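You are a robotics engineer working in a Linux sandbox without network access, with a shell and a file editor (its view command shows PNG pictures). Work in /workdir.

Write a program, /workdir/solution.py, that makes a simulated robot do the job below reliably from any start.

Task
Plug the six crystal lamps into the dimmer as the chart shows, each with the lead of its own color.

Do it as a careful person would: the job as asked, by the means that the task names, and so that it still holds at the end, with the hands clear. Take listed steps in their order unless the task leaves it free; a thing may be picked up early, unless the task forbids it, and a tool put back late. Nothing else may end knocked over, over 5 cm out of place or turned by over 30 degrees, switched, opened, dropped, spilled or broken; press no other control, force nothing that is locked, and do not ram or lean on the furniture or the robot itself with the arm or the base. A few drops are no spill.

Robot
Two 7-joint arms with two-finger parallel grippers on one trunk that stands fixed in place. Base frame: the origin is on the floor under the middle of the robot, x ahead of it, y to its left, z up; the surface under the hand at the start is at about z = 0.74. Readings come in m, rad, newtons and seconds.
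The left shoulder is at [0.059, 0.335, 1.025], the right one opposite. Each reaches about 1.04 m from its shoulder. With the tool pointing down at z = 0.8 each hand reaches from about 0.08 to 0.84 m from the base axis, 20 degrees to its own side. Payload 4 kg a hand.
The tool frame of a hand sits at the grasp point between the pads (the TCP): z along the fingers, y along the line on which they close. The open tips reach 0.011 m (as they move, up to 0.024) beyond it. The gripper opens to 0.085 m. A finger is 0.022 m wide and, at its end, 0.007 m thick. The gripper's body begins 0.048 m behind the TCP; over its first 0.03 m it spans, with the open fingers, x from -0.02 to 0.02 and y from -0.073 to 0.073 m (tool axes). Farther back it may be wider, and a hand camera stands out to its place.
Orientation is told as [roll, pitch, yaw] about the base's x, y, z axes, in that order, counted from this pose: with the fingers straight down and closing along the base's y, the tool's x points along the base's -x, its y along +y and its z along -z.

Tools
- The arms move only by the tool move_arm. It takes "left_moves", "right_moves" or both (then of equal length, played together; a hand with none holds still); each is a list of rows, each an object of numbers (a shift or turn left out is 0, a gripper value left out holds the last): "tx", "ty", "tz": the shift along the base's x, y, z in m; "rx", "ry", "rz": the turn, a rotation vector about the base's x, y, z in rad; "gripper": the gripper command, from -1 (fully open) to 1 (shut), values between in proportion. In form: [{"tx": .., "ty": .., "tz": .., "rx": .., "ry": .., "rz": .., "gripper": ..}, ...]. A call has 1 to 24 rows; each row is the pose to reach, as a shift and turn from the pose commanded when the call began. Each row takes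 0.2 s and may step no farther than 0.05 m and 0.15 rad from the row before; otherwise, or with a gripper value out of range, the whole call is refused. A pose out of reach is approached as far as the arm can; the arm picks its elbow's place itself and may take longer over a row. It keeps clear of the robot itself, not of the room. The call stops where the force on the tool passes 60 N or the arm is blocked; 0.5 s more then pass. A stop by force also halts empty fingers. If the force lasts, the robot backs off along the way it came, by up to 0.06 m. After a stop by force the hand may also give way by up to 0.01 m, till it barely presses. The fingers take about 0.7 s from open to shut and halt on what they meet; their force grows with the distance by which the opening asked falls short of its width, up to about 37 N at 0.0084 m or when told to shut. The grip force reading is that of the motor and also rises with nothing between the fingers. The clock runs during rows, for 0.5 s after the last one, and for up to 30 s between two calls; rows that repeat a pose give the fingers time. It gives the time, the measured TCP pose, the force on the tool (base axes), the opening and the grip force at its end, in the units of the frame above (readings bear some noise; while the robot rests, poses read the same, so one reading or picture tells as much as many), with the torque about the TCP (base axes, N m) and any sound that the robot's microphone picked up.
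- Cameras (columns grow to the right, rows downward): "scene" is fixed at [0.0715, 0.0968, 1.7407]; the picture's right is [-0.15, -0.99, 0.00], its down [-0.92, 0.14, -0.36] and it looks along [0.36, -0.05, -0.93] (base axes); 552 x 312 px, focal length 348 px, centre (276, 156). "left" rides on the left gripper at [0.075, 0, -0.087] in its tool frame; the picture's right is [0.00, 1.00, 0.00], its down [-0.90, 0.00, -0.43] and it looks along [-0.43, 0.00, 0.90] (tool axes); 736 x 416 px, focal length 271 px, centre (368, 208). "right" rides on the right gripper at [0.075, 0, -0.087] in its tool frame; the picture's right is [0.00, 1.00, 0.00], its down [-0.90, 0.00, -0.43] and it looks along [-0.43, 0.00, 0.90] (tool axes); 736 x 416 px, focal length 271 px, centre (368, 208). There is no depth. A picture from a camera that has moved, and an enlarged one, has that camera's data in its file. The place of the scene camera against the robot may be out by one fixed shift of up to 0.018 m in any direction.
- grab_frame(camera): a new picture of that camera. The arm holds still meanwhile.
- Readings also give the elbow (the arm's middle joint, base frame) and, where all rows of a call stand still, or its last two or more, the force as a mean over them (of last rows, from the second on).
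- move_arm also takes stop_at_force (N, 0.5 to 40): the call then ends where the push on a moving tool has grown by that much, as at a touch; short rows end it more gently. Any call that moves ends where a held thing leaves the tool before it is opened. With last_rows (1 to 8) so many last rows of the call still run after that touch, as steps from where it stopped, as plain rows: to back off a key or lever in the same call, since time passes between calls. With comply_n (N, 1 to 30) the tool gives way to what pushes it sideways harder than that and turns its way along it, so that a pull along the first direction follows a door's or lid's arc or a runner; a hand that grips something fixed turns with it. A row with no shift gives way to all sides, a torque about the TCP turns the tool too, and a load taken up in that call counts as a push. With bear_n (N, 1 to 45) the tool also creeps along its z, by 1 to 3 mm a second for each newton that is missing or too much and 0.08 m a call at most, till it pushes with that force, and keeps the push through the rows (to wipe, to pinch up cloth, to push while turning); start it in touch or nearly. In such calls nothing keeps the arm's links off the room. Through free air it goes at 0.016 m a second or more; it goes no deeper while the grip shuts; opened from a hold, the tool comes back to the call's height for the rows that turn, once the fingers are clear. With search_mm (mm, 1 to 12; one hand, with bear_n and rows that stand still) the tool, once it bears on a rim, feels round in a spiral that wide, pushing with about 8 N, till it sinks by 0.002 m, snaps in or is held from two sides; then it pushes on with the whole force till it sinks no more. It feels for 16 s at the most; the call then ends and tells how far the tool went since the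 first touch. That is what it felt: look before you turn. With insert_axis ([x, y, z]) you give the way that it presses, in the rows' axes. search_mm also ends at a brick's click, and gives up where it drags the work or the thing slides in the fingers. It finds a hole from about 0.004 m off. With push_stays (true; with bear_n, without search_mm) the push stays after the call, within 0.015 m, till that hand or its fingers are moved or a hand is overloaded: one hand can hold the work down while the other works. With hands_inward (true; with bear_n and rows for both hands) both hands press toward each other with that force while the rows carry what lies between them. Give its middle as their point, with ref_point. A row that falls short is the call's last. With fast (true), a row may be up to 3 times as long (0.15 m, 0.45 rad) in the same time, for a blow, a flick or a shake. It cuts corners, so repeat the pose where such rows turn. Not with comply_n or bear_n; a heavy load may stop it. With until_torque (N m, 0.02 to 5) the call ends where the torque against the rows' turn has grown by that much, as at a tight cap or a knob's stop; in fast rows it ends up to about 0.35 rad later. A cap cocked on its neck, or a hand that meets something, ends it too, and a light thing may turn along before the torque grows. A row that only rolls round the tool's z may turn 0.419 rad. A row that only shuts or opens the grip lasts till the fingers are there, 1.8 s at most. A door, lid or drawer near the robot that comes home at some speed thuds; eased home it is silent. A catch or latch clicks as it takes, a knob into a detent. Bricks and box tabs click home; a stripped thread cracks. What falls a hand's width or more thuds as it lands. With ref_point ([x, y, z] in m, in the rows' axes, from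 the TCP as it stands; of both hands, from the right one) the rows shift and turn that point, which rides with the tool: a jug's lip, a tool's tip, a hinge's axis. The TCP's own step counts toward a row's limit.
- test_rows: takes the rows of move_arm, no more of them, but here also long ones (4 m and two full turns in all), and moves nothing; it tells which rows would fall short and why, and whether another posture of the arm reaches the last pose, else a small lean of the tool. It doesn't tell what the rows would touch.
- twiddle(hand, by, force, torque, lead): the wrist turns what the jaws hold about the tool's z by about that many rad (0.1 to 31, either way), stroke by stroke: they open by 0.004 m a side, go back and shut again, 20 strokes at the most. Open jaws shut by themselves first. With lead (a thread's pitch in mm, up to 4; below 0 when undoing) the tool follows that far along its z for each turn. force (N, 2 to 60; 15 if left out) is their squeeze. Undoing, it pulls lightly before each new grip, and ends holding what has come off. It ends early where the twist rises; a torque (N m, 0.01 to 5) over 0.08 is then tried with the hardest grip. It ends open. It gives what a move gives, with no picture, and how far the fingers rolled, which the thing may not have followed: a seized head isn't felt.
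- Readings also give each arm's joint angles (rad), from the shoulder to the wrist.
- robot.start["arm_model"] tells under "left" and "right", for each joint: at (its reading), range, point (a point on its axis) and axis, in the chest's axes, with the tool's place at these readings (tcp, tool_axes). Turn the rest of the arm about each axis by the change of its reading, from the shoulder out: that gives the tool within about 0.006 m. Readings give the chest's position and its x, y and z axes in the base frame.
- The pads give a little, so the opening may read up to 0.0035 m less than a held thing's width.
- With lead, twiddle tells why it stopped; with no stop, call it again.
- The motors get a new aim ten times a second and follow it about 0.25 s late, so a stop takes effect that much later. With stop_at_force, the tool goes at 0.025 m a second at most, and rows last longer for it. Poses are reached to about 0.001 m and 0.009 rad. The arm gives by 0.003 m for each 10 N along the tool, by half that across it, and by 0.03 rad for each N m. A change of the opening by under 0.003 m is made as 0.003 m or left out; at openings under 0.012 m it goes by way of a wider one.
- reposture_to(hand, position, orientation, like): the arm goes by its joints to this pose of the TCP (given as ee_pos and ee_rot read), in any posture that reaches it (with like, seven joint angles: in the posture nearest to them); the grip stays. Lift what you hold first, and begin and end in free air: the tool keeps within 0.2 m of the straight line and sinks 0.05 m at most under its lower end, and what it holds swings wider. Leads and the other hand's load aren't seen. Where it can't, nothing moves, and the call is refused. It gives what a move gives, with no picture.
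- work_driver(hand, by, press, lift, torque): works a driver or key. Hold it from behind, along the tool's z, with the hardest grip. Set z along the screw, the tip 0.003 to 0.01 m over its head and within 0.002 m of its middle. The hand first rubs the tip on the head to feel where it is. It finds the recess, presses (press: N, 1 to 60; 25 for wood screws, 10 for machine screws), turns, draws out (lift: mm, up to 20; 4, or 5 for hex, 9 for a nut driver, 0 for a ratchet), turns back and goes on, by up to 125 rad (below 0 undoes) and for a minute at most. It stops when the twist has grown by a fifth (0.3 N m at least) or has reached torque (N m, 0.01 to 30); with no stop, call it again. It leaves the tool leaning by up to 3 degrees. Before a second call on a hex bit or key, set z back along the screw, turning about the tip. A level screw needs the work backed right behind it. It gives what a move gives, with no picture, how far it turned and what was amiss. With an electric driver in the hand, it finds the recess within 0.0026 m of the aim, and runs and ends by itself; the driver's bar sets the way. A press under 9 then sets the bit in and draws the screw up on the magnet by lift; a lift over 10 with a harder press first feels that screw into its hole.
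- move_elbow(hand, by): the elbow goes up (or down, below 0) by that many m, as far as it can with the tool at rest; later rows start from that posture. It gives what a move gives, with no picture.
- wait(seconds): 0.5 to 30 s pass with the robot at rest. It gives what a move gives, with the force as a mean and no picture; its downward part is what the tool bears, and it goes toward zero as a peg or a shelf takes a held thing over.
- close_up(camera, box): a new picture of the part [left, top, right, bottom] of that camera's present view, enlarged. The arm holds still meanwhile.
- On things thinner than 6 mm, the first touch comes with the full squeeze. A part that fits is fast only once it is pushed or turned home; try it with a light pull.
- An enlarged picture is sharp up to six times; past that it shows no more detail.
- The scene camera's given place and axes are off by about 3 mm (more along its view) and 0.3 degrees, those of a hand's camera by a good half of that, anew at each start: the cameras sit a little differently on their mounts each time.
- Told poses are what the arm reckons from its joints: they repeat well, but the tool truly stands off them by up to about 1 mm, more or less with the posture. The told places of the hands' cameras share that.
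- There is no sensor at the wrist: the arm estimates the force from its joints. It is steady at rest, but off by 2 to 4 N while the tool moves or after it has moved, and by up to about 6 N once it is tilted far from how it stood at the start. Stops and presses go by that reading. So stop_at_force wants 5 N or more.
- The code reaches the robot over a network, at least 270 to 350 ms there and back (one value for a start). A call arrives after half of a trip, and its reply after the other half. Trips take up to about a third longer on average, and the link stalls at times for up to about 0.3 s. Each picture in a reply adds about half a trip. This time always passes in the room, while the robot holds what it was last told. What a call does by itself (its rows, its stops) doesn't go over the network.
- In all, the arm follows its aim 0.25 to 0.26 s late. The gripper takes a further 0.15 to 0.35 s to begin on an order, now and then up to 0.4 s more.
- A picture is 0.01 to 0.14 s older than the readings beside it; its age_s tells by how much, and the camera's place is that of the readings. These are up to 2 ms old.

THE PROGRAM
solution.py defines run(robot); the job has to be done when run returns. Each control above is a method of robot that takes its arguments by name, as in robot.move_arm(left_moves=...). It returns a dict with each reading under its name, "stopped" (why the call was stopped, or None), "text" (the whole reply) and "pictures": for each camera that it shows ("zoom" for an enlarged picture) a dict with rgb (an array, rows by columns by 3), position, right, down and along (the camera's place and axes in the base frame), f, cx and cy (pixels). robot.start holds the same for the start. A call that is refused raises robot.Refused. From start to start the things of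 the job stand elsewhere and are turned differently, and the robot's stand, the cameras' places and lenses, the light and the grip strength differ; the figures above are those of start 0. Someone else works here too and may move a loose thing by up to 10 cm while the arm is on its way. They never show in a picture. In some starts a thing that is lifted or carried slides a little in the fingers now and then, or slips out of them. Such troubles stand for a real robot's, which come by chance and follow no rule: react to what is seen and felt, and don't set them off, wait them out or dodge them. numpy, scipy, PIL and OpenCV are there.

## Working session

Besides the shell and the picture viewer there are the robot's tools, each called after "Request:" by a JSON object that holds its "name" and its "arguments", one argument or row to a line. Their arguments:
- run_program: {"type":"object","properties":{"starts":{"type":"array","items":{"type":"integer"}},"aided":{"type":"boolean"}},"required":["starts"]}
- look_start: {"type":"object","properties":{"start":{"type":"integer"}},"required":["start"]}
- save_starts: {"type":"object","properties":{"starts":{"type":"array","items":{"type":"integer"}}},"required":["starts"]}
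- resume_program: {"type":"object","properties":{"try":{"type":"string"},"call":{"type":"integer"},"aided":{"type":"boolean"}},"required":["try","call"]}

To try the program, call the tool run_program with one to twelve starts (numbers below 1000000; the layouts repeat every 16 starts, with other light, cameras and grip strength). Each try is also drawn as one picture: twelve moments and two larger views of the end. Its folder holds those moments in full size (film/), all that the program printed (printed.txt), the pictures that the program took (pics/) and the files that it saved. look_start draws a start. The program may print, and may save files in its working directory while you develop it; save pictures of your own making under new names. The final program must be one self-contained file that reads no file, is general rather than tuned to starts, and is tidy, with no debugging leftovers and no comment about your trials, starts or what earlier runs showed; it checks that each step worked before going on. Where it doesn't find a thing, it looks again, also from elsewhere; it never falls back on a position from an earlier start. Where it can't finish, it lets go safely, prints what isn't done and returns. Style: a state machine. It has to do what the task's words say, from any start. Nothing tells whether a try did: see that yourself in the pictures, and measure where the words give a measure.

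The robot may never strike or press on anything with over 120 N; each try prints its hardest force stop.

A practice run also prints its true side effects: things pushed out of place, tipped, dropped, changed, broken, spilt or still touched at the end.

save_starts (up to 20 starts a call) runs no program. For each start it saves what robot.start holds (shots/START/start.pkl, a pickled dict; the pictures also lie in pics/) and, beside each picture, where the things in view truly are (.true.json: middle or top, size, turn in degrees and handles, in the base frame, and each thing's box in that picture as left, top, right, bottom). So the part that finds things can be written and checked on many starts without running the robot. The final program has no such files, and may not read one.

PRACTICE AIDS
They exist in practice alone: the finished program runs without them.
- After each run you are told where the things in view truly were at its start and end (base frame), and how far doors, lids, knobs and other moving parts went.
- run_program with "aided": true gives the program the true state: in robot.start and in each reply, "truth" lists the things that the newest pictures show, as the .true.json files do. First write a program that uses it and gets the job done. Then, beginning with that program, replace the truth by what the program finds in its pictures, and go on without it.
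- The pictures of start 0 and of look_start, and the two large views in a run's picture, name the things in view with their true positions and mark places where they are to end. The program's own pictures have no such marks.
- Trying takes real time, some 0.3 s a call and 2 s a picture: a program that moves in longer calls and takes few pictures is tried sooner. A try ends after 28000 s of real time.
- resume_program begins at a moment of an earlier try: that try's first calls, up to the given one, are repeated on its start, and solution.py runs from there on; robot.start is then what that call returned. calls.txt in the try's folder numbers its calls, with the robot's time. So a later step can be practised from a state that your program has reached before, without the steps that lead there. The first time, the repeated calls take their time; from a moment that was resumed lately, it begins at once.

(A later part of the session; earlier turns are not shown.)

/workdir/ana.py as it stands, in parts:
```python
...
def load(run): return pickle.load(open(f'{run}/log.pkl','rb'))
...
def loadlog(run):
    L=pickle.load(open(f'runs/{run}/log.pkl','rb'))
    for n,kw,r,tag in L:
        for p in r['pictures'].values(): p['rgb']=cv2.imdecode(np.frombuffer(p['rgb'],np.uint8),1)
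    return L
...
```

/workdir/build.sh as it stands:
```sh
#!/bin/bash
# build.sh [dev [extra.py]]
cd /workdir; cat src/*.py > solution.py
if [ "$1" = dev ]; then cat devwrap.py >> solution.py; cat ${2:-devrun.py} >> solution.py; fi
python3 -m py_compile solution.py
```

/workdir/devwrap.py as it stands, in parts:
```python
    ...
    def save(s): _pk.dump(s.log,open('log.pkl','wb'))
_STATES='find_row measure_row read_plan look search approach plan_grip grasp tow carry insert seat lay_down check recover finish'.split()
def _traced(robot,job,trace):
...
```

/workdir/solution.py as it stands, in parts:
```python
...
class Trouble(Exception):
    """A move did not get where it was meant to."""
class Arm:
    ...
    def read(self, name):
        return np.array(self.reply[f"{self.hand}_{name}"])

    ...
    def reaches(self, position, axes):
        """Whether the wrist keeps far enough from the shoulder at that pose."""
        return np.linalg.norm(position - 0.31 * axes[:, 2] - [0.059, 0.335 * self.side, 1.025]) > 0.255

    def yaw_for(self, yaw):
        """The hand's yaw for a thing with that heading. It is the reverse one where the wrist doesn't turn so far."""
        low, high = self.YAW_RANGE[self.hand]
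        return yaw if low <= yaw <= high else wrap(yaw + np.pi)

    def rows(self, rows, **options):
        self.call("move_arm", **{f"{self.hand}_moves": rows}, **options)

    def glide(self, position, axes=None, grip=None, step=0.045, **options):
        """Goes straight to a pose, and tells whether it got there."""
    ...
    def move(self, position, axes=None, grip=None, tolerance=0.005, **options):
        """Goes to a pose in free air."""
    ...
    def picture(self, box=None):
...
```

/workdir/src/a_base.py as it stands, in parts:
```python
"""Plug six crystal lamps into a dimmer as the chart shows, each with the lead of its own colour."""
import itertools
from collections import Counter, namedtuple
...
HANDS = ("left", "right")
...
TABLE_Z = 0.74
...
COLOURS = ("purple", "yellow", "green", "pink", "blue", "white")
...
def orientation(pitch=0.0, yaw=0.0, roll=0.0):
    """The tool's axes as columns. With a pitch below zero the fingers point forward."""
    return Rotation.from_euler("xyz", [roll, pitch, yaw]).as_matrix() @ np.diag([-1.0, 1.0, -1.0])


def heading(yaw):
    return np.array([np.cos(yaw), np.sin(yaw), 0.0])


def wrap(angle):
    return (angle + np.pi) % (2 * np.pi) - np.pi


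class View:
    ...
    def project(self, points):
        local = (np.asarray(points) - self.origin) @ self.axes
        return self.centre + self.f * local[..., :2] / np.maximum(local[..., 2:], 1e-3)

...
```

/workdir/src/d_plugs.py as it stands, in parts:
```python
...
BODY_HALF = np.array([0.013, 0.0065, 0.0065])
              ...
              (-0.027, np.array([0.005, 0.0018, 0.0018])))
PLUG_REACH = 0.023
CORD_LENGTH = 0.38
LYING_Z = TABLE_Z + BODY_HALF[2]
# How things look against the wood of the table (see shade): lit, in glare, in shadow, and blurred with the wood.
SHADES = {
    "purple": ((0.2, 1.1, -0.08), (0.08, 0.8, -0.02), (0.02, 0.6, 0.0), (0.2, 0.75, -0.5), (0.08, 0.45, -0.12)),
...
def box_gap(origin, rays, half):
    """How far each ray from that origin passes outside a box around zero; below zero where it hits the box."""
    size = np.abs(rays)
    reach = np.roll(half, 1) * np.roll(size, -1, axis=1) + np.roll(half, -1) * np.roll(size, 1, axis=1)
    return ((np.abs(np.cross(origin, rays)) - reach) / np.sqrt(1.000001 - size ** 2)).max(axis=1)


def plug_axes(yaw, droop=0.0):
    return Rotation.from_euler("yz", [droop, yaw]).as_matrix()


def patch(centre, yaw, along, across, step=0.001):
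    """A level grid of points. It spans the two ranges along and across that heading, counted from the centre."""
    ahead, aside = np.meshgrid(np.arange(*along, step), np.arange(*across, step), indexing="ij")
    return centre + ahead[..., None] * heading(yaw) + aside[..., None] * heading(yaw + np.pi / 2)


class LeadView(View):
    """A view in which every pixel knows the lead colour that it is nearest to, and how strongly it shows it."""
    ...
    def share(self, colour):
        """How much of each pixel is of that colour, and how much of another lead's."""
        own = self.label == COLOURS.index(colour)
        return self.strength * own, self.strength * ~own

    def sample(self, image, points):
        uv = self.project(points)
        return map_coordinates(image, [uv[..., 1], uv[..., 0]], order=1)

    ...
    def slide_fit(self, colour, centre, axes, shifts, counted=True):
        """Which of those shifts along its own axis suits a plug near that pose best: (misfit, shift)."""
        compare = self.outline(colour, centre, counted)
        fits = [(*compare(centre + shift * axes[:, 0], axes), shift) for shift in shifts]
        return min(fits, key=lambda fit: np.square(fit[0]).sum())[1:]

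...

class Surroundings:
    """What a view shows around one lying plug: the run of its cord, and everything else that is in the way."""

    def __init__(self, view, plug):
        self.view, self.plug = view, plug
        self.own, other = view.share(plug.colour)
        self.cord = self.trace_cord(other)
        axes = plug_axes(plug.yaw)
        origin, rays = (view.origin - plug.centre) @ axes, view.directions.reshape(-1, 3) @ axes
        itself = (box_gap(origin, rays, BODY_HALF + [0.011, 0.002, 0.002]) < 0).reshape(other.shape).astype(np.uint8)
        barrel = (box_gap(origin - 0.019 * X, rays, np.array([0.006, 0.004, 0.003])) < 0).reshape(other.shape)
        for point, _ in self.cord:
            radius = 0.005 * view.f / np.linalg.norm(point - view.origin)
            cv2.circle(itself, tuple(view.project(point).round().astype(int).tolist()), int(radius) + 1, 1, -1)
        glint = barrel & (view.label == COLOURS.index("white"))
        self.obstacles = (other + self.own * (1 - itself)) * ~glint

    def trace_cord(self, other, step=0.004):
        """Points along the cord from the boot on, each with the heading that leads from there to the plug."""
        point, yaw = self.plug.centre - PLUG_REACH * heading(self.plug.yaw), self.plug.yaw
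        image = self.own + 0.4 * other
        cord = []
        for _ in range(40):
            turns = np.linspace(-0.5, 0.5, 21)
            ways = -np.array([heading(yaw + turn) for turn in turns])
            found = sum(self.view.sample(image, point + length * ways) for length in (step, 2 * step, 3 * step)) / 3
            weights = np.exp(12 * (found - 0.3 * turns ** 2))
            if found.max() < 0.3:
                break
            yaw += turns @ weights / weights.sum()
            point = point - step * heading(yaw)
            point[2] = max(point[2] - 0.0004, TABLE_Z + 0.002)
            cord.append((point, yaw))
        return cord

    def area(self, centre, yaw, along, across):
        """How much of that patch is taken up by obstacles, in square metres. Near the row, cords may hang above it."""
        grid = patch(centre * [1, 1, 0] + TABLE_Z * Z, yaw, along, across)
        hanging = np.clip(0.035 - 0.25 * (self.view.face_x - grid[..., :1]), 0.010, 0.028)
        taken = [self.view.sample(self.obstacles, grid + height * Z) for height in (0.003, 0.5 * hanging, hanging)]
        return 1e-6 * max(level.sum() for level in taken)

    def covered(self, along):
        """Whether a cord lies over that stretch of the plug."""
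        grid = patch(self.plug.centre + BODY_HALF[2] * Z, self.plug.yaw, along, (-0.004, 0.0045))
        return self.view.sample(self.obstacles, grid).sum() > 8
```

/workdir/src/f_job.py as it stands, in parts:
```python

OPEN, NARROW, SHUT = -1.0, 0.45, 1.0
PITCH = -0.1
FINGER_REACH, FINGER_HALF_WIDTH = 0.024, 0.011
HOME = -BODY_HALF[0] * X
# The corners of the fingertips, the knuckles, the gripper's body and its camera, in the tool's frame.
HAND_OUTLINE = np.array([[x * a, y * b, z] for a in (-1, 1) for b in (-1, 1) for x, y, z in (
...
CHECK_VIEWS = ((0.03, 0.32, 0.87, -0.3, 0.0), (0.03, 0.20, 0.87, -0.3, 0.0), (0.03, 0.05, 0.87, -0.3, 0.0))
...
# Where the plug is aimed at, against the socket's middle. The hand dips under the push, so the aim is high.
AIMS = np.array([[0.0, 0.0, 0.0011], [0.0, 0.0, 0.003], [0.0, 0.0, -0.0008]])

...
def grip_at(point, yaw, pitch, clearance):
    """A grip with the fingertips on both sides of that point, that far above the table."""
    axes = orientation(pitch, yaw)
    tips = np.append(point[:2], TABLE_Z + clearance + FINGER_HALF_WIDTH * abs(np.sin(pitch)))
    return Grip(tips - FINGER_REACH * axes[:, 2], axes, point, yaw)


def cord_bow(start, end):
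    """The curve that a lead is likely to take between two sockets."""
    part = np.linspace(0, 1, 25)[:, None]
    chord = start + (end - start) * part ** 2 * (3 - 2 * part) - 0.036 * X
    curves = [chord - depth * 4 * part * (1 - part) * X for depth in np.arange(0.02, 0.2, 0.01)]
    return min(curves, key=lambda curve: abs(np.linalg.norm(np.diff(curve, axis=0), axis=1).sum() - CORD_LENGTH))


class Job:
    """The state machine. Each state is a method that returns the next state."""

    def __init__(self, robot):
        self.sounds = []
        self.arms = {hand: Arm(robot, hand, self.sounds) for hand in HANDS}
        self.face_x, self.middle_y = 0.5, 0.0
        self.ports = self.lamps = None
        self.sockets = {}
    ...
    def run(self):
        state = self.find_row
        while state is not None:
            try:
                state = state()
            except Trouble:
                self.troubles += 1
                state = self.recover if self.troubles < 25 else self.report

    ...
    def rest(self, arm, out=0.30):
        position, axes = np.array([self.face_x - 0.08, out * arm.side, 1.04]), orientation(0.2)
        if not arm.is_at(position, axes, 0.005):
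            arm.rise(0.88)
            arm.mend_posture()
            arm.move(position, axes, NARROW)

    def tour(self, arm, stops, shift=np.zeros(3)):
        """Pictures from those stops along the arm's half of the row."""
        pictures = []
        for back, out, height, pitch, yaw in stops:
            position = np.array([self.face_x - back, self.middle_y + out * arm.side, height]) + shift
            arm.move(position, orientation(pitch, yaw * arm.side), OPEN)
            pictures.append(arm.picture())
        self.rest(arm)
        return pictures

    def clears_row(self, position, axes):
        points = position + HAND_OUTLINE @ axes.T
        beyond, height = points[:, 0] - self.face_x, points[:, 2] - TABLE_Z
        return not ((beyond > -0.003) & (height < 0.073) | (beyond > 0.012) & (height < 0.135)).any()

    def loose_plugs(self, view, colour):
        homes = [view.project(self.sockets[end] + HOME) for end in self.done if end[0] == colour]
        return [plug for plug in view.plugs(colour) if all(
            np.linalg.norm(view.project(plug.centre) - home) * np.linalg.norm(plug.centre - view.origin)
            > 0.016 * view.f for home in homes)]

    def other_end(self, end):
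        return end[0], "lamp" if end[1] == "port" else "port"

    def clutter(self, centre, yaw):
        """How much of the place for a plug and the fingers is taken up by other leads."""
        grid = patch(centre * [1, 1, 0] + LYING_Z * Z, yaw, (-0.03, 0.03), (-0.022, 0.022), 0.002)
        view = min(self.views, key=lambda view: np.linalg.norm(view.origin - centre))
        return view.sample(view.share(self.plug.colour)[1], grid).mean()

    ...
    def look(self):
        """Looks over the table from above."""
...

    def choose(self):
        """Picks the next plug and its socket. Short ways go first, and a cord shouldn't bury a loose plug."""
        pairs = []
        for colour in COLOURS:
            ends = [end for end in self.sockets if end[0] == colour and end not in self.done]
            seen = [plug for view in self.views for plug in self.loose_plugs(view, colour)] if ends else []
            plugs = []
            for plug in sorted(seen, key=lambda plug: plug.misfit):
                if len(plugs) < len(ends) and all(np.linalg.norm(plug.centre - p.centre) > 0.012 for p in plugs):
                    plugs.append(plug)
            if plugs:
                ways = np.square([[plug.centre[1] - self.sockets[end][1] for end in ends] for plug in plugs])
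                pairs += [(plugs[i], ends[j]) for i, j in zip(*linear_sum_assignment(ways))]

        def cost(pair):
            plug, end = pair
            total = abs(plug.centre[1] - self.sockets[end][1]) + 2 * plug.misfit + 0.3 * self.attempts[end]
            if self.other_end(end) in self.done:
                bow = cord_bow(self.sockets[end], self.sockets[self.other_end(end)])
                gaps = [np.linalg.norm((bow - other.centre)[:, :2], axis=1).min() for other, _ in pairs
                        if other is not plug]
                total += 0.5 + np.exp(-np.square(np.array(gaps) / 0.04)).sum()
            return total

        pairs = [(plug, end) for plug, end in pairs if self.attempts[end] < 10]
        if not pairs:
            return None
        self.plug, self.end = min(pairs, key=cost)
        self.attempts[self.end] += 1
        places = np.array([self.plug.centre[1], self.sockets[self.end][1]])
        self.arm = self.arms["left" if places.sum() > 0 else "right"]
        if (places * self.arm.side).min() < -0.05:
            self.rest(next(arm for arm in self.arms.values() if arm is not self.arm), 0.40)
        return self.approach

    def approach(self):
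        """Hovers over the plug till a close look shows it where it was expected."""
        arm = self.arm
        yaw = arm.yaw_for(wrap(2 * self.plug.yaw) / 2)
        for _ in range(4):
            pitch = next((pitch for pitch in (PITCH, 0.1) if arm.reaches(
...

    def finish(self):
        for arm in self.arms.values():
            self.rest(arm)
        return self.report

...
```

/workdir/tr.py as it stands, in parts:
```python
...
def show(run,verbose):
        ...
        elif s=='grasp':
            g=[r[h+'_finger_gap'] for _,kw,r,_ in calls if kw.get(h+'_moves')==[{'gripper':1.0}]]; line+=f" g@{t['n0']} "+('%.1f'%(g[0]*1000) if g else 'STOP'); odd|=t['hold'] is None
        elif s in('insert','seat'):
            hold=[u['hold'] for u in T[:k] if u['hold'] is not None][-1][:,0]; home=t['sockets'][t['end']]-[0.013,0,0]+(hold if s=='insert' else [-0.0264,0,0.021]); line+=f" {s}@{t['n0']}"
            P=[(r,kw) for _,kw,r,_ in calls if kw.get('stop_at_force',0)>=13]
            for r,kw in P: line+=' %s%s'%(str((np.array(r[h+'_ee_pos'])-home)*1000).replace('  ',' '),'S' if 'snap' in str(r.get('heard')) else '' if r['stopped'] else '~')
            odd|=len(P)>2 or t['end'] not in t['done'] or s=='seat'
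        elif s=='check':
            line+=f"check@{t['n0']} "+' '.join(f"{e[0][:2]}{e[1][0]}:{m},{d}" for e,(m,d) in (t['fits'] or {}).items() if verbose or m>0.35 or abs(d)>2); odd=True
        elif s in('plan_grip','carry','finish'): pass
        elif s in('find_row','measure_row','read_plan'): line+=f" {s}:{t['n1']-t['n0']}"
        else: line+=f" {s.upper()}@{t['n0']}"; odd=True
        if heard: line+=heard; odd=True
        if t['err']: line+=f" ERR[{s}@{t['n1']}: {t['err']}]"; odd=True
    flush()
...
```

View /workdir/v/a.png

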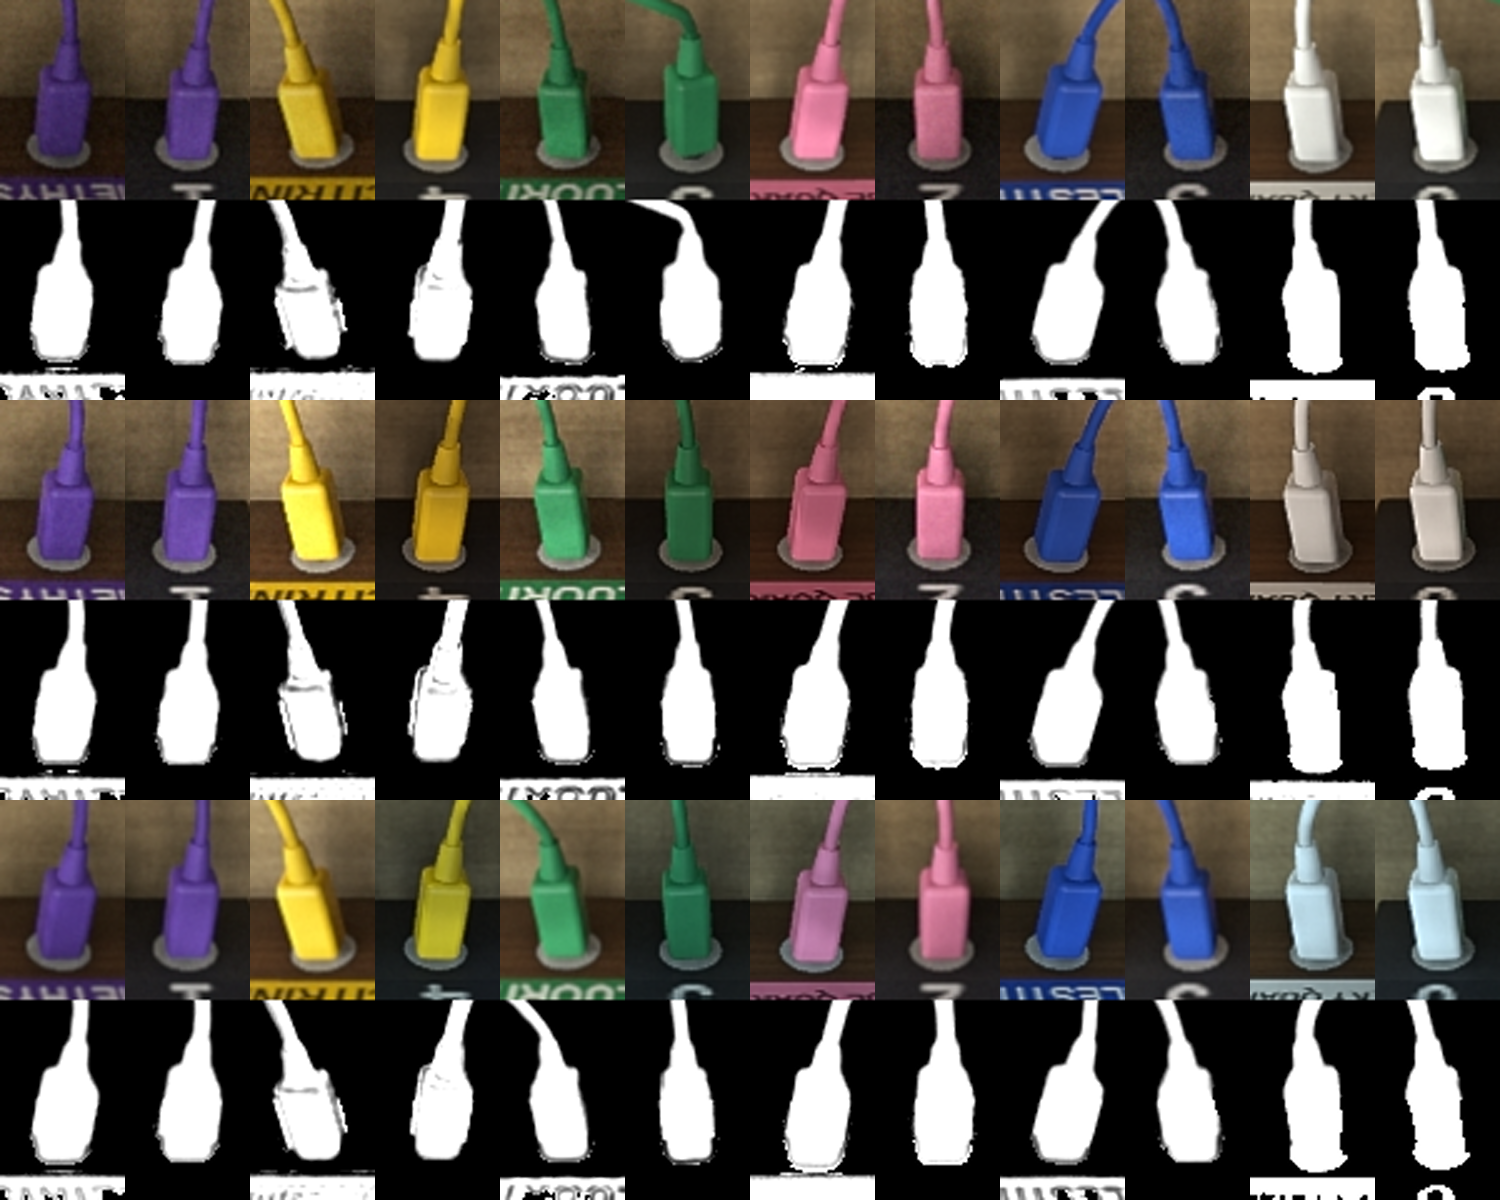

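```bash
cd /workdir && python3 - <<'E'
p='src/d_plugs.py'; s=open(p).read()
a=s.index('class Surroundings:')
s=s[:a]+'''class Surroundings:
    """What a view shows around one lying plug: the run of its cord, and everything else that is in the way."""

    def __init__(self, view, plug, plugged_colours):
        self.view, self.plug = view, plug
        self.own, other = view.share(plug.colour)
        self.cord = self.trace_cord(other)
        axes = plug_axes(plug.yaw)
        origin, rays = (view.origin - plug.centre) @ axes, view.directions.reshape(-1, 3) @ axes
        itself = (box_gap(origin, rays, BODY_HALF + [0.011, 0.002, 0.002]) < 0).reshape(other.shape).astype(np.uint8)
        barrel = (box_gap(origin - 0.019 * X, rays, np.array([0.006, 0.004, 0.003])) < 0).reshape(other.shape)
        for point, _ in self.cord:
            radius = 0.005 * view.f / np.linalg.norm(point - view.origin)
            cv2.circle(itself, tuple(view.project(point).round().astype(int).tolist()), int(radius) + 1, 1, -1)
        glint = barrel & (view.label == COLOURS.index("white"))
        self.obstacles = (other + self.own * (1 - itself)) * ~glint
        self.hanging = self.obstacles * np.isin(view.label, [COLOURS.index(colour) for colour in plugged_colours])

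    def trace_cord(self, other, step=0.004):
        """Points along the cord from the boot on, each with the heading that leads from there to the plug."""
        point, yaw = self.plug.centre - PLUG_REACH * heading(self.plug.yaw), self.plug.yaw
        image = self.own + 0.4 * other
        cord = []
        for _ in range(40):
            turns = np.linspace(-0.5, 0.5, 21)
            ways = -np.array([heading(yaw + turn) for turn in turns])
            found = sum(self.view.sample(image, point + length * ways) for length in (step, 2 * step, 3 * step)) / 3
            weights = np.exp(12 * (found - 0.3 * turns ** 2))
            if found.max() < 0.3:
                break
            yaw += turns @ weights / weights.sum()
            point = point - step * heading(yaw)
            point[2] = max(point[2] - 0.0004, TABLE_Z + 0.002)
            cord.append((point, yaw))
        return cord

    def taken(self, centre, yaw, along, across):
        """How many square millimetres of that patch are taken up by what lies there, and by what may hang over it."""
        grid = patch(centre * [1, 1, 0] + TABLE_Z * Z, yaw, along, across)
        top = np.clip(0.040 - 0.25 * (self.view.face_x - grid[..., :1]), 0.010, 0.028)
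        hanging = [self.view.sample(self.hanging, grid + height * Z).sum() for height in (0.003, 0.6 * top, top)]
        return self.view.sample(self.obstacles, grid + 0.004 * Z).sum(), max(hanging)

    def covered(self, along):
        """Whether a cord lies over that stretch of the plug."""
        grid = patch(self.plug.centre + BODY_HALF[2] * Z, self.plug.yaw, along, (-0.004, 0.0045))
        return self.view.sample(self.obstacles, grid).sum() > 8


def cord_run(first, last):
    """The curve that a cord is likely to take between two plugs, each given as its centre and heading."""
    part = np.linspace(0, 1, 25)[:, None]
    start, end = (centre - PLUG_REACH * heading(yaw) for centre, yaw in (first, last))
    chord = start + (end - start) * part ** 2 * (3 - 2 * part)
    swing = 3 * part * (1 - part) * ((1 - part) * heading(first[1]) + part * heading(last[1]))
    return min((chord - size * swing for size in np.arange(0.02, 0.3, 0.02)),
               key=lambda curve: abs(np.linalg.norm(np.diff(curve, axis=0), axis=1).sum() - CORD_LENGTH))


def other_end(end):
    return end[0], "lamp" if end[1] == "port" else "port"


def order_costs(loose, sockets, done):
    """For each loose plug, how much the plugs get buried under cords if it goes first and the rest in the best order."""
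    lying = {end: (plug.centre, wrap(2 * plug.yaw) / 2) for end, plug in loose.items()}
    home = {end: (socket + HOME, 0.0) for end, socket in sockets.items()}

    @functools.cache
    def burial(end, plugged, both):
        """How far the cord from that plugged end, with its other end plugged or not, lies over this loose plug."""
        far = (home if both else lying).get(other_end(plugged))
        if far is None:
            return 0.0
        curve = cord_run(home[plugged], far)[:15 if end == other_end(plugged) else None]
        return np.exp(-np.square((curve - lying[end][0])[:, :2] / 0.035).sum(axis=1)).max()

    def step(end, left):
        plugged = done | (set(lying) - left)
        cost = sum(burial(end, other, other_end(other) in plugged) for other in plugged
                   if other[1] == "lamp" or other_end(other) not in plugged)
        if other_end(end) in left:
            target, twin = sockets[end], lying[other_end(end)][0]
            crosses = (lying[end][0][1] - twin[1]) * (target[1] - twin[1]) < 0
            cost += 0.5 * crosses + 2 * max(np.linalg.norm(target - twin) - 0.2, 0)
        return cost + best(left - {end})

    @functools.cache
    def best(left):
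        return min((step(end, left) for end in left), default=0.0)

    return {end: step(end, frozenset(lying)) for end in lying}
'''
s=s.replace('''LYING_Z = TABLE_Z + BODY_HALF[2]
''','''LYING_Z = TABLE_Z + BODY_HALF[2]
HOME = -BODY_HALF[0] * X
''')
open(p,'w').write(s)
p='src/a_base.py'; s=open(p).read(); s=s.replace('import itertools','import functools\nimport itertools'); open(p,'w').write(s)

p='src/f_job.py'; s=open(p).read()
s=s.replace('HOME = -BODY_HALF[0] * X\n','TUG = 8\n')
a=s.index('def cord_bow'); b=s.index('class Job:'); s=s[:a]+s[b:]
s=s.replace('AIMS = np.array([[0.0, 0.0, 0.0011], [0.0, 0.0, 0.003], [0.0, 0.0, -0.0008]])','AIMS = np.outer([0.0011, -0.0012, 0.0032], Z)')
s=s.replace("state = self.recover if self.troubles < 25 else self.report","state = self.recover if self.troubles < 30 else self.report")
s=s.replace("arm.move(position, orientation(pitch, yaw * arm.side), OPEN)","arm.glide(position, orientation(pitch, yaw * arm.side), OPEN)")
s=s.replace('''    def other_end(self, end):
        return end[0], "lamp" if end[1] == "port" else "port"

''','')
a=s.index('    def choose(self):'); b=s.index('    def finish(self):')
s=s[:a]+'''    def choose(self):
        """Pairs the loose plugs with their sockets, left with left, and picks the one to go next."""
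        loose = {}
        for colour in COLOURS:
            ends = [end for end in self.sockets if end[0] == colour and end not in self.done]
            seen = [plug for view in self.views for plug in self.loose_plugs(view, colour)] if ends else []
            plugs = []
            for plug in sorted(seen, key=lambda plug: plug.misfit):
                if len(plugs) < len(ends) and all(np.linalg.norm(plug.centre - p.centre) > 0.012 for p in plugs):
                    plugs.append(plug)
            if plugs:
                ways = np.square([[plug.centre[1] - self.sockets[end][1] for end in ends] for plug in plugs])
                loose.update({ends[j]: plugs[i] for i, j in zip(*linear_sum_assignment(ways))})
        loose = {end: plug for end, plug in loose.items() if self.attempts[end] < 12}
        if not loose:
            return None
        costs = order_costs(loose, self.sockets, self.done)
        self.end = min(loose, key=lambda end: costs[end] + loose[end].misfit + 0.1 * self.attempts[end])
        self.plug = loose[self.end]
        self.attempts[self.end] += 1
        self.take_arm(self.plug.centre[1], self.sockets[self.end][1])
        return self.approach

    def take_arm(self, *places):
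        """Picks the arm for work at these places along the row, and gets the other one out of its way."""
        self.arm, idle = (self.arms[hand] for hand in (HANDS if sum(places) > 0 else HANDS[::-1]))
        self.rest(idle, 0.40 if min(place * self.arm.side for place in places) < -0.05 else 0.30)

    def approach(self):
        """Hovers over the plug till a close look shows it where it was expected."""
        arm = self.arm
        yaw = arm.yaw_for(wrap(2 * self.plug.yaw) / 2)
        for _ in range(4):
            pitch = next((pitch for pitch in (PITCH, 0.1) if arm.reaches(
                *grip_at(self.plug.centre, yaw, pitch, 0.07)[:2])), 0.3)
            position, axes, _, _ = grip_at(self.plug.centre + 0.008 * heading(yaw), yaw, pitch, 0.075)
            while not self.clears_row(position, axes):
                position = position - 0.005 * X
            present_yaw = arm.read("ee_rot")[2]
            if np.linalg.norm((position - arm.position)[:2]) > 0.05 or abs(yaw - present_yaw) > 0.5:
                arm.move(np.append(position[:2], 0.9), orientation(pitch, (yaw + present_yaw) / 2))
                arm.move(arm.position, axes)
            arm.move(position, axes, NARROW)
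            view = LeadView(arm.picture(), arm.mount, self.face_x)
            plugs = self.loose_plugs(view, self.plug.colour)
            if not plugs:
                break
            expected = self.plug.centre
            self.plug = min(plugs, key=lambda plug: np.linalg.norm(plug.centre - expected) + 0.1 * plug.misfit)
            hovered, yaw = yaw, arm.yaw_for(self.plug.yaw)
            if np.linalg.norm(self.plug.centre - expected) < 0.012 and abs(yaw - hovered) < 0.3:
                self.around = Surroundings(view, self.plug, {colour for colour, _ in self.done})
                return self.plan_grip
        return self.look

    def possible_grip(self, point, yaw, clearance):
        for pitch in (PITCH, 0.0, 0.15, 0.3):
            grip = grip_at(point, self.arm.yaw_for(yaw), pitch, clearance)
            if self.arm.reaches(grip.position, grip.axes) and self.clears_row(grip.position, grip.axes):
                return grip
        return None

    def plan_grip(self):
        """Takes the plug by its body where no cord would get between the fingers. Otherwise it is towed clear first."""
        plug = self.plug
        bold = self.attempts[self.end] % 4 == 0
        for behind in (0.004, 0.0, 0.008):
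            self.grip = self.possible_grip(plug.centre - behind * heading(plug.yaw), plug.yaw, 0.004)
            along = (-behind - 0.012, -behind + 0.012)
            _, hanging = self.around.taken(plug.centre, plug.yaw, along, (-0.015, 0.0155))
            if self.grip is not None and (bold or hanging < 12 and not self.around.covered(along)):
                return self.grasp
        return self.tow

    def close_on(self, grip, force):
        """Lowers the fingers to that grip and shuts them. Tells whether they got down."""
        self.arm.move(grip.position + 0.02 * Z, grip.axes)
        self.arm.glide(grip.position, grip.axes, stop_at_force=force)
        if self.arm.position[2] > grip.position[2] + 0.002:
            return False
        self.arm.grip(SHUT)
        return True

    def let_go(self):
        self.arm.grip(NARROW)
        self.hold = None
        self.arm.glide(self.arm.position + 0.035 * Z, step=0.012)

    def bring(self, position, axes=None):
        """Moves the held plug. That ends in trouble where the cord tugs or the plug is lost."""
        self.arm.move(position, axes, step=0.02, stop_at_force=TUG)
        if self.arm.gap < 0.011 or np.linalg.norm(self.arm.read("ft_force")) > 1.5 * TUG:
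            raise Trouble("the plug is lost or its cord is caught")

    def hand_pose(self, centre, yaw=0.0):
        """The tool's pose that puts the held plug there."""
        pose = plug_axes(yaw) @ self.hold
        return centre + pose[:, 0], pose[:, 1:]

    def grasp(self):
        """Takes the plug, draws its tip out from under what lies ahead, and lifts it."""
        arm, plug = self.arm, self.plug
        if not (self.close_on(self.grip, 12) and 0.011 < arm.gap < 0.0145):
            self.let_go()
            return self.tow if self.attempts[self.end] > 1 else self.look
        self.hold = plug_axes(plug.yaw).T @ np.column_stack([arm.position - plug.centre, self.grip.axes])
        self.hold[1, 0] = 0.0
        if max(self.around.taken(plug.centre, plug.yaw, (0.008, 0.028), (-0.006, 0.006))) > 10:
            self.bring(arm.position - 0.02 * heading(plug.yaw) + 0.002 * Z)
        self.bring(arm.position + 0.03 * Z)
        fit_to_insert = self.hold[0, 1] < 0 and self.hold[0, 3] > -0.01
        return self.carry if fit_to_insert else self.lay_down

    def tow(self):
        """Pulls the plug out from under what lies on it, by its boot or its cord."""
        arm, plug = self.arm, self.plug
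        spots = [(plug.centre - 0.026 * heading(plug.yaw), plug.yaw, 0.003)]
        spots += [(point, yaw, 0.0005) for point, yaw in self.around.cord[2:24]]
        options = []
        for index, (point, yaw, clearance) in enumerate(spots):
            grip = self.possible_grip(point, wrap(yaw), clearance)
            if grip is not None:
                taken = max(self.around.taken(point, yaw, (-0.013, 0.013), (-0.017, 0.017)))
                options.append((taken + 2 * index, grip, yaw))
        if not options:
            return self.look
        _, self.grip, yaw = min(options, key=lambda option: option[0])
        if self.close_on(self.grip, 8) and arm.gap > 0.0008:
            way = -0.05 * heading(yaw)
            way[0] = np.clip(arm.position[0] + way[0], 0.31, self.face_x - 0.07) - arm.position[0]
            arm.glide(arm.position + way + 0.002 * Z, step=0.01, stop_at_force=TUG)
        self.let_go()
        return self.look

    def carry(self):
        """Brings the plug before its socket, over the other cords."""
        position, axes = self.hand_pose(self.sockets[self.end] + [-0.08, 0.0, 0.04])
        self.bring(np.array([min(self.arm.position[0], position[0]), self.arm.position[1], position[2]]))
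        self.bring(position, axes)
        self.bring(position + [0.045, 0.0, -0.02], axes)
        return self.insert

    def push(self, distance, slope, force):
        """Pushes toward the row with up to that force, and tells whether a plug snapped home."""
        steps = 0.002 * np.arange(1, int(distance / 0.002) + 2)
        heard = len(self.sounds)
        self.arm.rows([{"tx": step, "tz": step * slope} for step in steps[:24].tolist()], stop_at_force=force)
        if not self.arm.reply["stopped"]:
            self.arm.rows([{"tx": min(GIVE * float(self.arm.read("ft_force")[0]), 0.0)}])
        return "snap" in self.sounds[heard:]

    def barrel_is_in(self):
        """Feels whether the held plug has entered its socket, for then it can't be moved sideways."""
        start = self.arm.position
        self.arm.rows([{"tx": -0.0015, "ty": side} for side in (0.0, 0.002, 0.004, 0.005)], stop_at_force=TUG)
        held = bool(self.arm.reply["stopped"])
        self.arm.glide(start - 0.001 * X)
        return held

    def insert(self):
        """Pushes the plug in till it snaps. Where it stays on the rim, the aim is shifted."""
        arm = self.arm
        home, axes = self.hand_pose(self.sockets[self.end] + HOME)
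        for aim in AIMS:
            for gap in (0.008, 0.005, 0.003):
                arm.glide(home + aim - (BARREL_LENGTH + gap) * X, axes, step=0.01, stop_at_force=12)
            for slope, force in ((0.06, 15), (0.12, 26)):
                if self.push(home[0] - arm.position[0] + GIVE * force, slope, force):
                    self.done.add(self.end)
                    self.let_go()
                    return self.look
            if arm.gap < 0.011:
                return self.recover
            if arm.position[0] > home[0] - 0.007 and self.barrel_is_in():
                self.push(0.015, 0.06, 15)
                self.let_go()
                return self.seat
        arm.glide(home - 0.03 * X, axes, step=0.01)
        self.bring(home + [-0.06, 0.0, 0.03], axes)
        return self.lay_down

    def press_home(self, end):
        """Pushes a plug that sits in its socket from behind, with the fingers astride its boot. Tells if it is home."""
        arm, axes = self.arm, orientation(PITCH)
        tips = self.sockets[end] - (2 * BODY_HALF[0] + FINGER_HALF_WIDTH) * X - 0.002 * Z
        home = tips - FINGER_REACH * axes[:, 2]
        arm.move(home + [-0.011, 0.0, 0.035], axes, NARROW)
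        arm.glide(home - 0.011 * X, axes, step=0.01, stop_at_force=10)
        arm.grip(ASTRIDE)
        for force in (20, 32, 40):
            snapped = self.push(home[0] - arm.position[0] + GIVE * force + 0.004, 0.06, force)
            if snapped or arm.position[0] > home[0] - 0.001:
                break
        is_home = snapped or abs(arm.position[0] - home[0] - 0.001) < 0.003
        arm.glide(arm.position - 0.003 * X)
        self.let_go()
        return is_home

    def seat(self):
        """Presses home a plug that the grip couldn't push all the way."""
        if not self.press_home(self.end):
            return self.check
        self.done.add(self.end)
        return self.look

    def lay_down(self):
        """Lays the held plug on a free place, pointing at the row as far as the wrist allows."""
        arm = self.arm
        backward = self.hold[0, 1] > 0
        yaw = wrap(arm.YAW_RANGE[arm.hand][int(self.plug.yaw < 0)] + np.pi) if backward else 0.0
        anchor = self.sockets[other_end(self.end)]

        def cost(spot):
            pose = self.hand_pose(spot, yaw)
            possible = arm.reaches(*pose) and self.clears_row(*pose)
            strain = max(np.linalg.norm(spot - anchor) - 0.28, 0) if other_end(self.end) in self.done else 0
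            return self.clutter(spot, yaw) + 0.2 * np.linalg.norm(spot - arm.position) + 2 * strain + (not possible)

        spots = patch(np.array([self.face_x, arm.position[1], LYING_Z]), 0.0, (-0.16, -0.065), (-0.12, 0.121), 0.01)
        position, axes = self.hand_pose(min(spots.reshape(-1, 3), key=cost), yaw)
        self.bring(position + 0.045 * Z, axes)
        arm.glide(position, axes, step=0.01, stop_at_force=TUG)
        self.let_go()
        return self.look

    def check(self):
        """Looks whether each socket holds a plug of the right colour."""
        self.sounds.clear()
        self.checks += 1
        views = []
        for arm in self.arms.values():
            self.rest(arm)
        for arm in self.arms.values():
            views += [LeadView(picture, arm.mount, self.face_x) for picture in self.tour(arm, CHECK_VIEWS)]
        self.done = set()
        self.fits = {}
        for end, socket in self.sockets.items():
            view = min(views, key=lambda view: abs(view.origin[1] - socket[1]))
            misfit, shift = view.slide_fit(end[0], socket + HOME, np.eye(3), np.arange(-0.008, 0.003, 0.001))
            self.fits[end] = (round(float(misfit), 2), round(shift * 1000, 1))
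            if misfit < 0.55:
                self.done.add(end)
        if self.done == set(self.sockets):
            return self.firm
        return self.look if self.checks < 10 else self.finish

    def firm(self):
        """Presses every plug once more, since a tug on a cord may have drawn one out a little."""
        for end in sorted(self.sockets, key=lambda end: -self.sockets[end][1]):
            self.take_arm(self.sockets[end][1])
            if self.arm.position[2] > 0.9:
                self.arm.move(self.sockets[end] + [-0.06, 0.0, 0.12], orientation(PITCH))
            if not self.press_home(end):
                self.done.discard(end)
        sound = self.done == set(self.sockets) and "pop" not in self.sounds
        return self.finish if sound or self.checks >= 10 else self.check

    def recover(self):
        """Slackens the cord, puts down what is held, and starts over from a look."""
        arm = self.arm
        if self.hold is not None and arm.gap > 0.011 and arm.position[2] > self.grip.position[2] + 0.01:
            back = np.clip(self.grip.position[1] - arm.position[1], -0.04, 0.04)
            arm.glide(np.array([min(arm.position[0], self.face_x - 0.07), arm.position[1] + back, arm.position[2]]))
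            arm.glide(np.append(arm.position[:2], self.grip.position[2]), step=0.01, stop_at_force=TUG)
        if arm is not None:
            self.let_go()
        if self.troubles > 20:
            return self.finish
        return self.look if self.sockets else self.find_row

'''+s[b:]
s=s.replace('OPEN, NARROW, SHUT = -1.0, 0.45, 1.0','OPEN, NARROW, ASTRIDE, SHUT = -1.0, 0.45, 0.82, 1.0').replace('TUG = 8\n','TUG = 8\nGIVE = 0.0006\n')
open(p,'w').write(s)
p='src/d_plugs.py'; s=open(p).read(); s=s.replace('PLUG_REACH = 0.023\n','BARREL_LENGTH = 0.010\nPLUG_REACH = 0.023\n'); open(p,'w').write(s)
s=open('devwrap.py').read().replace("check recover finish'","check firm recover finish'"); open('devwrap.py','w').write(s)
s=open('tr.py').read()
s=s.replace("        elif s in('plan_grip'","""        elif s=='firm':
            line+=' firm:'
            for _,kw,r,_ in calls:
                if kw.get('stop_at_force',0)>=13:
                    hh='left' if 'left_moves' in kw else 'right'; line+=' %.1f%s%s'%((r[hh+'_ee_pos'][0]-t['F']+0.0394)*1000,'S' if 'snap' in str(r.get('heard')) else '' if r['stopped'] else '~','' if kw['stop_at_force']==20 else '!')
        elif s in('plan_grip'""").replace("if verbose or m>0.35 or abs(d)>2","if verbose or 0.35<m<0.75")
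open('tr.py','w').write(s)
E
./build.sh dev && cat > t_order.py <<'E'
import sys,pickle,time
from ana import *
exec(open('solution.py').read().split('# ---------------- dev')[0])
for run in sys.argv[1:]:
    L=loadlog(run); T=pickle.load(open(f'runs/{run}/trace.pkl','rb')); t=[t for t in T if t['state']=='look'][0]
    job=Job.__new__(Job); job.sockets=t['sockets']; job.done=set(); job.attempts=Counter(); job.take_arm=lambda *a:None
    t0=time.time()
    job.views=[LeadView(r['pictures'][kw['camera']],t['mounts'][kw['camera']],t['F']) for n,kw,r,tag in L[t['n0']:t['n1']] if n=='grab_frame']
    keep={}; oc=order_costs
    def order_costs(loose,s,d): keep.update(loose); t1=time.time(); c=oc(loose,s,d); print('dp %.1f'%(time.time()-t1)); return c
    job.choose(); order_costs=oc; print('t %.1f'%(time.time()-t0),len(keep)); done=set(); out=[]
    while keep:
        c=oc(keep,job.sockets,done); e=min(c,key=c.get); out.append(f"{e[0]}-{e[1][0]} {c[e]:.2f}"); done.add(e); del keep[e]
    print(run,out)
E
python3 t_order.py 017_start0 017_start2 017_start3
```

```text
dp 0.2
t 3.2 12
017_start0 ['yellow-l 3.11', 'purple-l 2.61', 'green-l 2.29', 'green-p 2.09', 'white-p 2.09', 'pink-l 2.09', 'blue-p 1.92', 'blue-l 1.63', 'white-l 1.63', 'pink-p 1.34', 'purple-p 1.27', 'yellow-p 0.51']
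dp 0.2
t 3.3 12
017_start2 ['green-p 3.55', 'white-p 3.55', 'white-l 3.54', 'pink-l 3.54', 'pink-p 3.37', 'purple-p 3.37', 'yellow-p 3.36', 'yellow-l 3.04', 'purple-l 3.04', 'green-l 2.16', 'blue-p 1.15', 'blue-l 0.08']
dp 0.2
t 4.2 12
017_start3 ['green-l 3.66', 'green-p 3.46', 'white-p 3.46', 'pink-l 3.46', 'blue-p 3.24', 'blue-l 2.89', 'white-l 2.89', 'pink-p 2.01', 'purple-p 1.47', 'yellow-p 1.00', 'yellow-l 0.57', 'purple-l 0.57']
```

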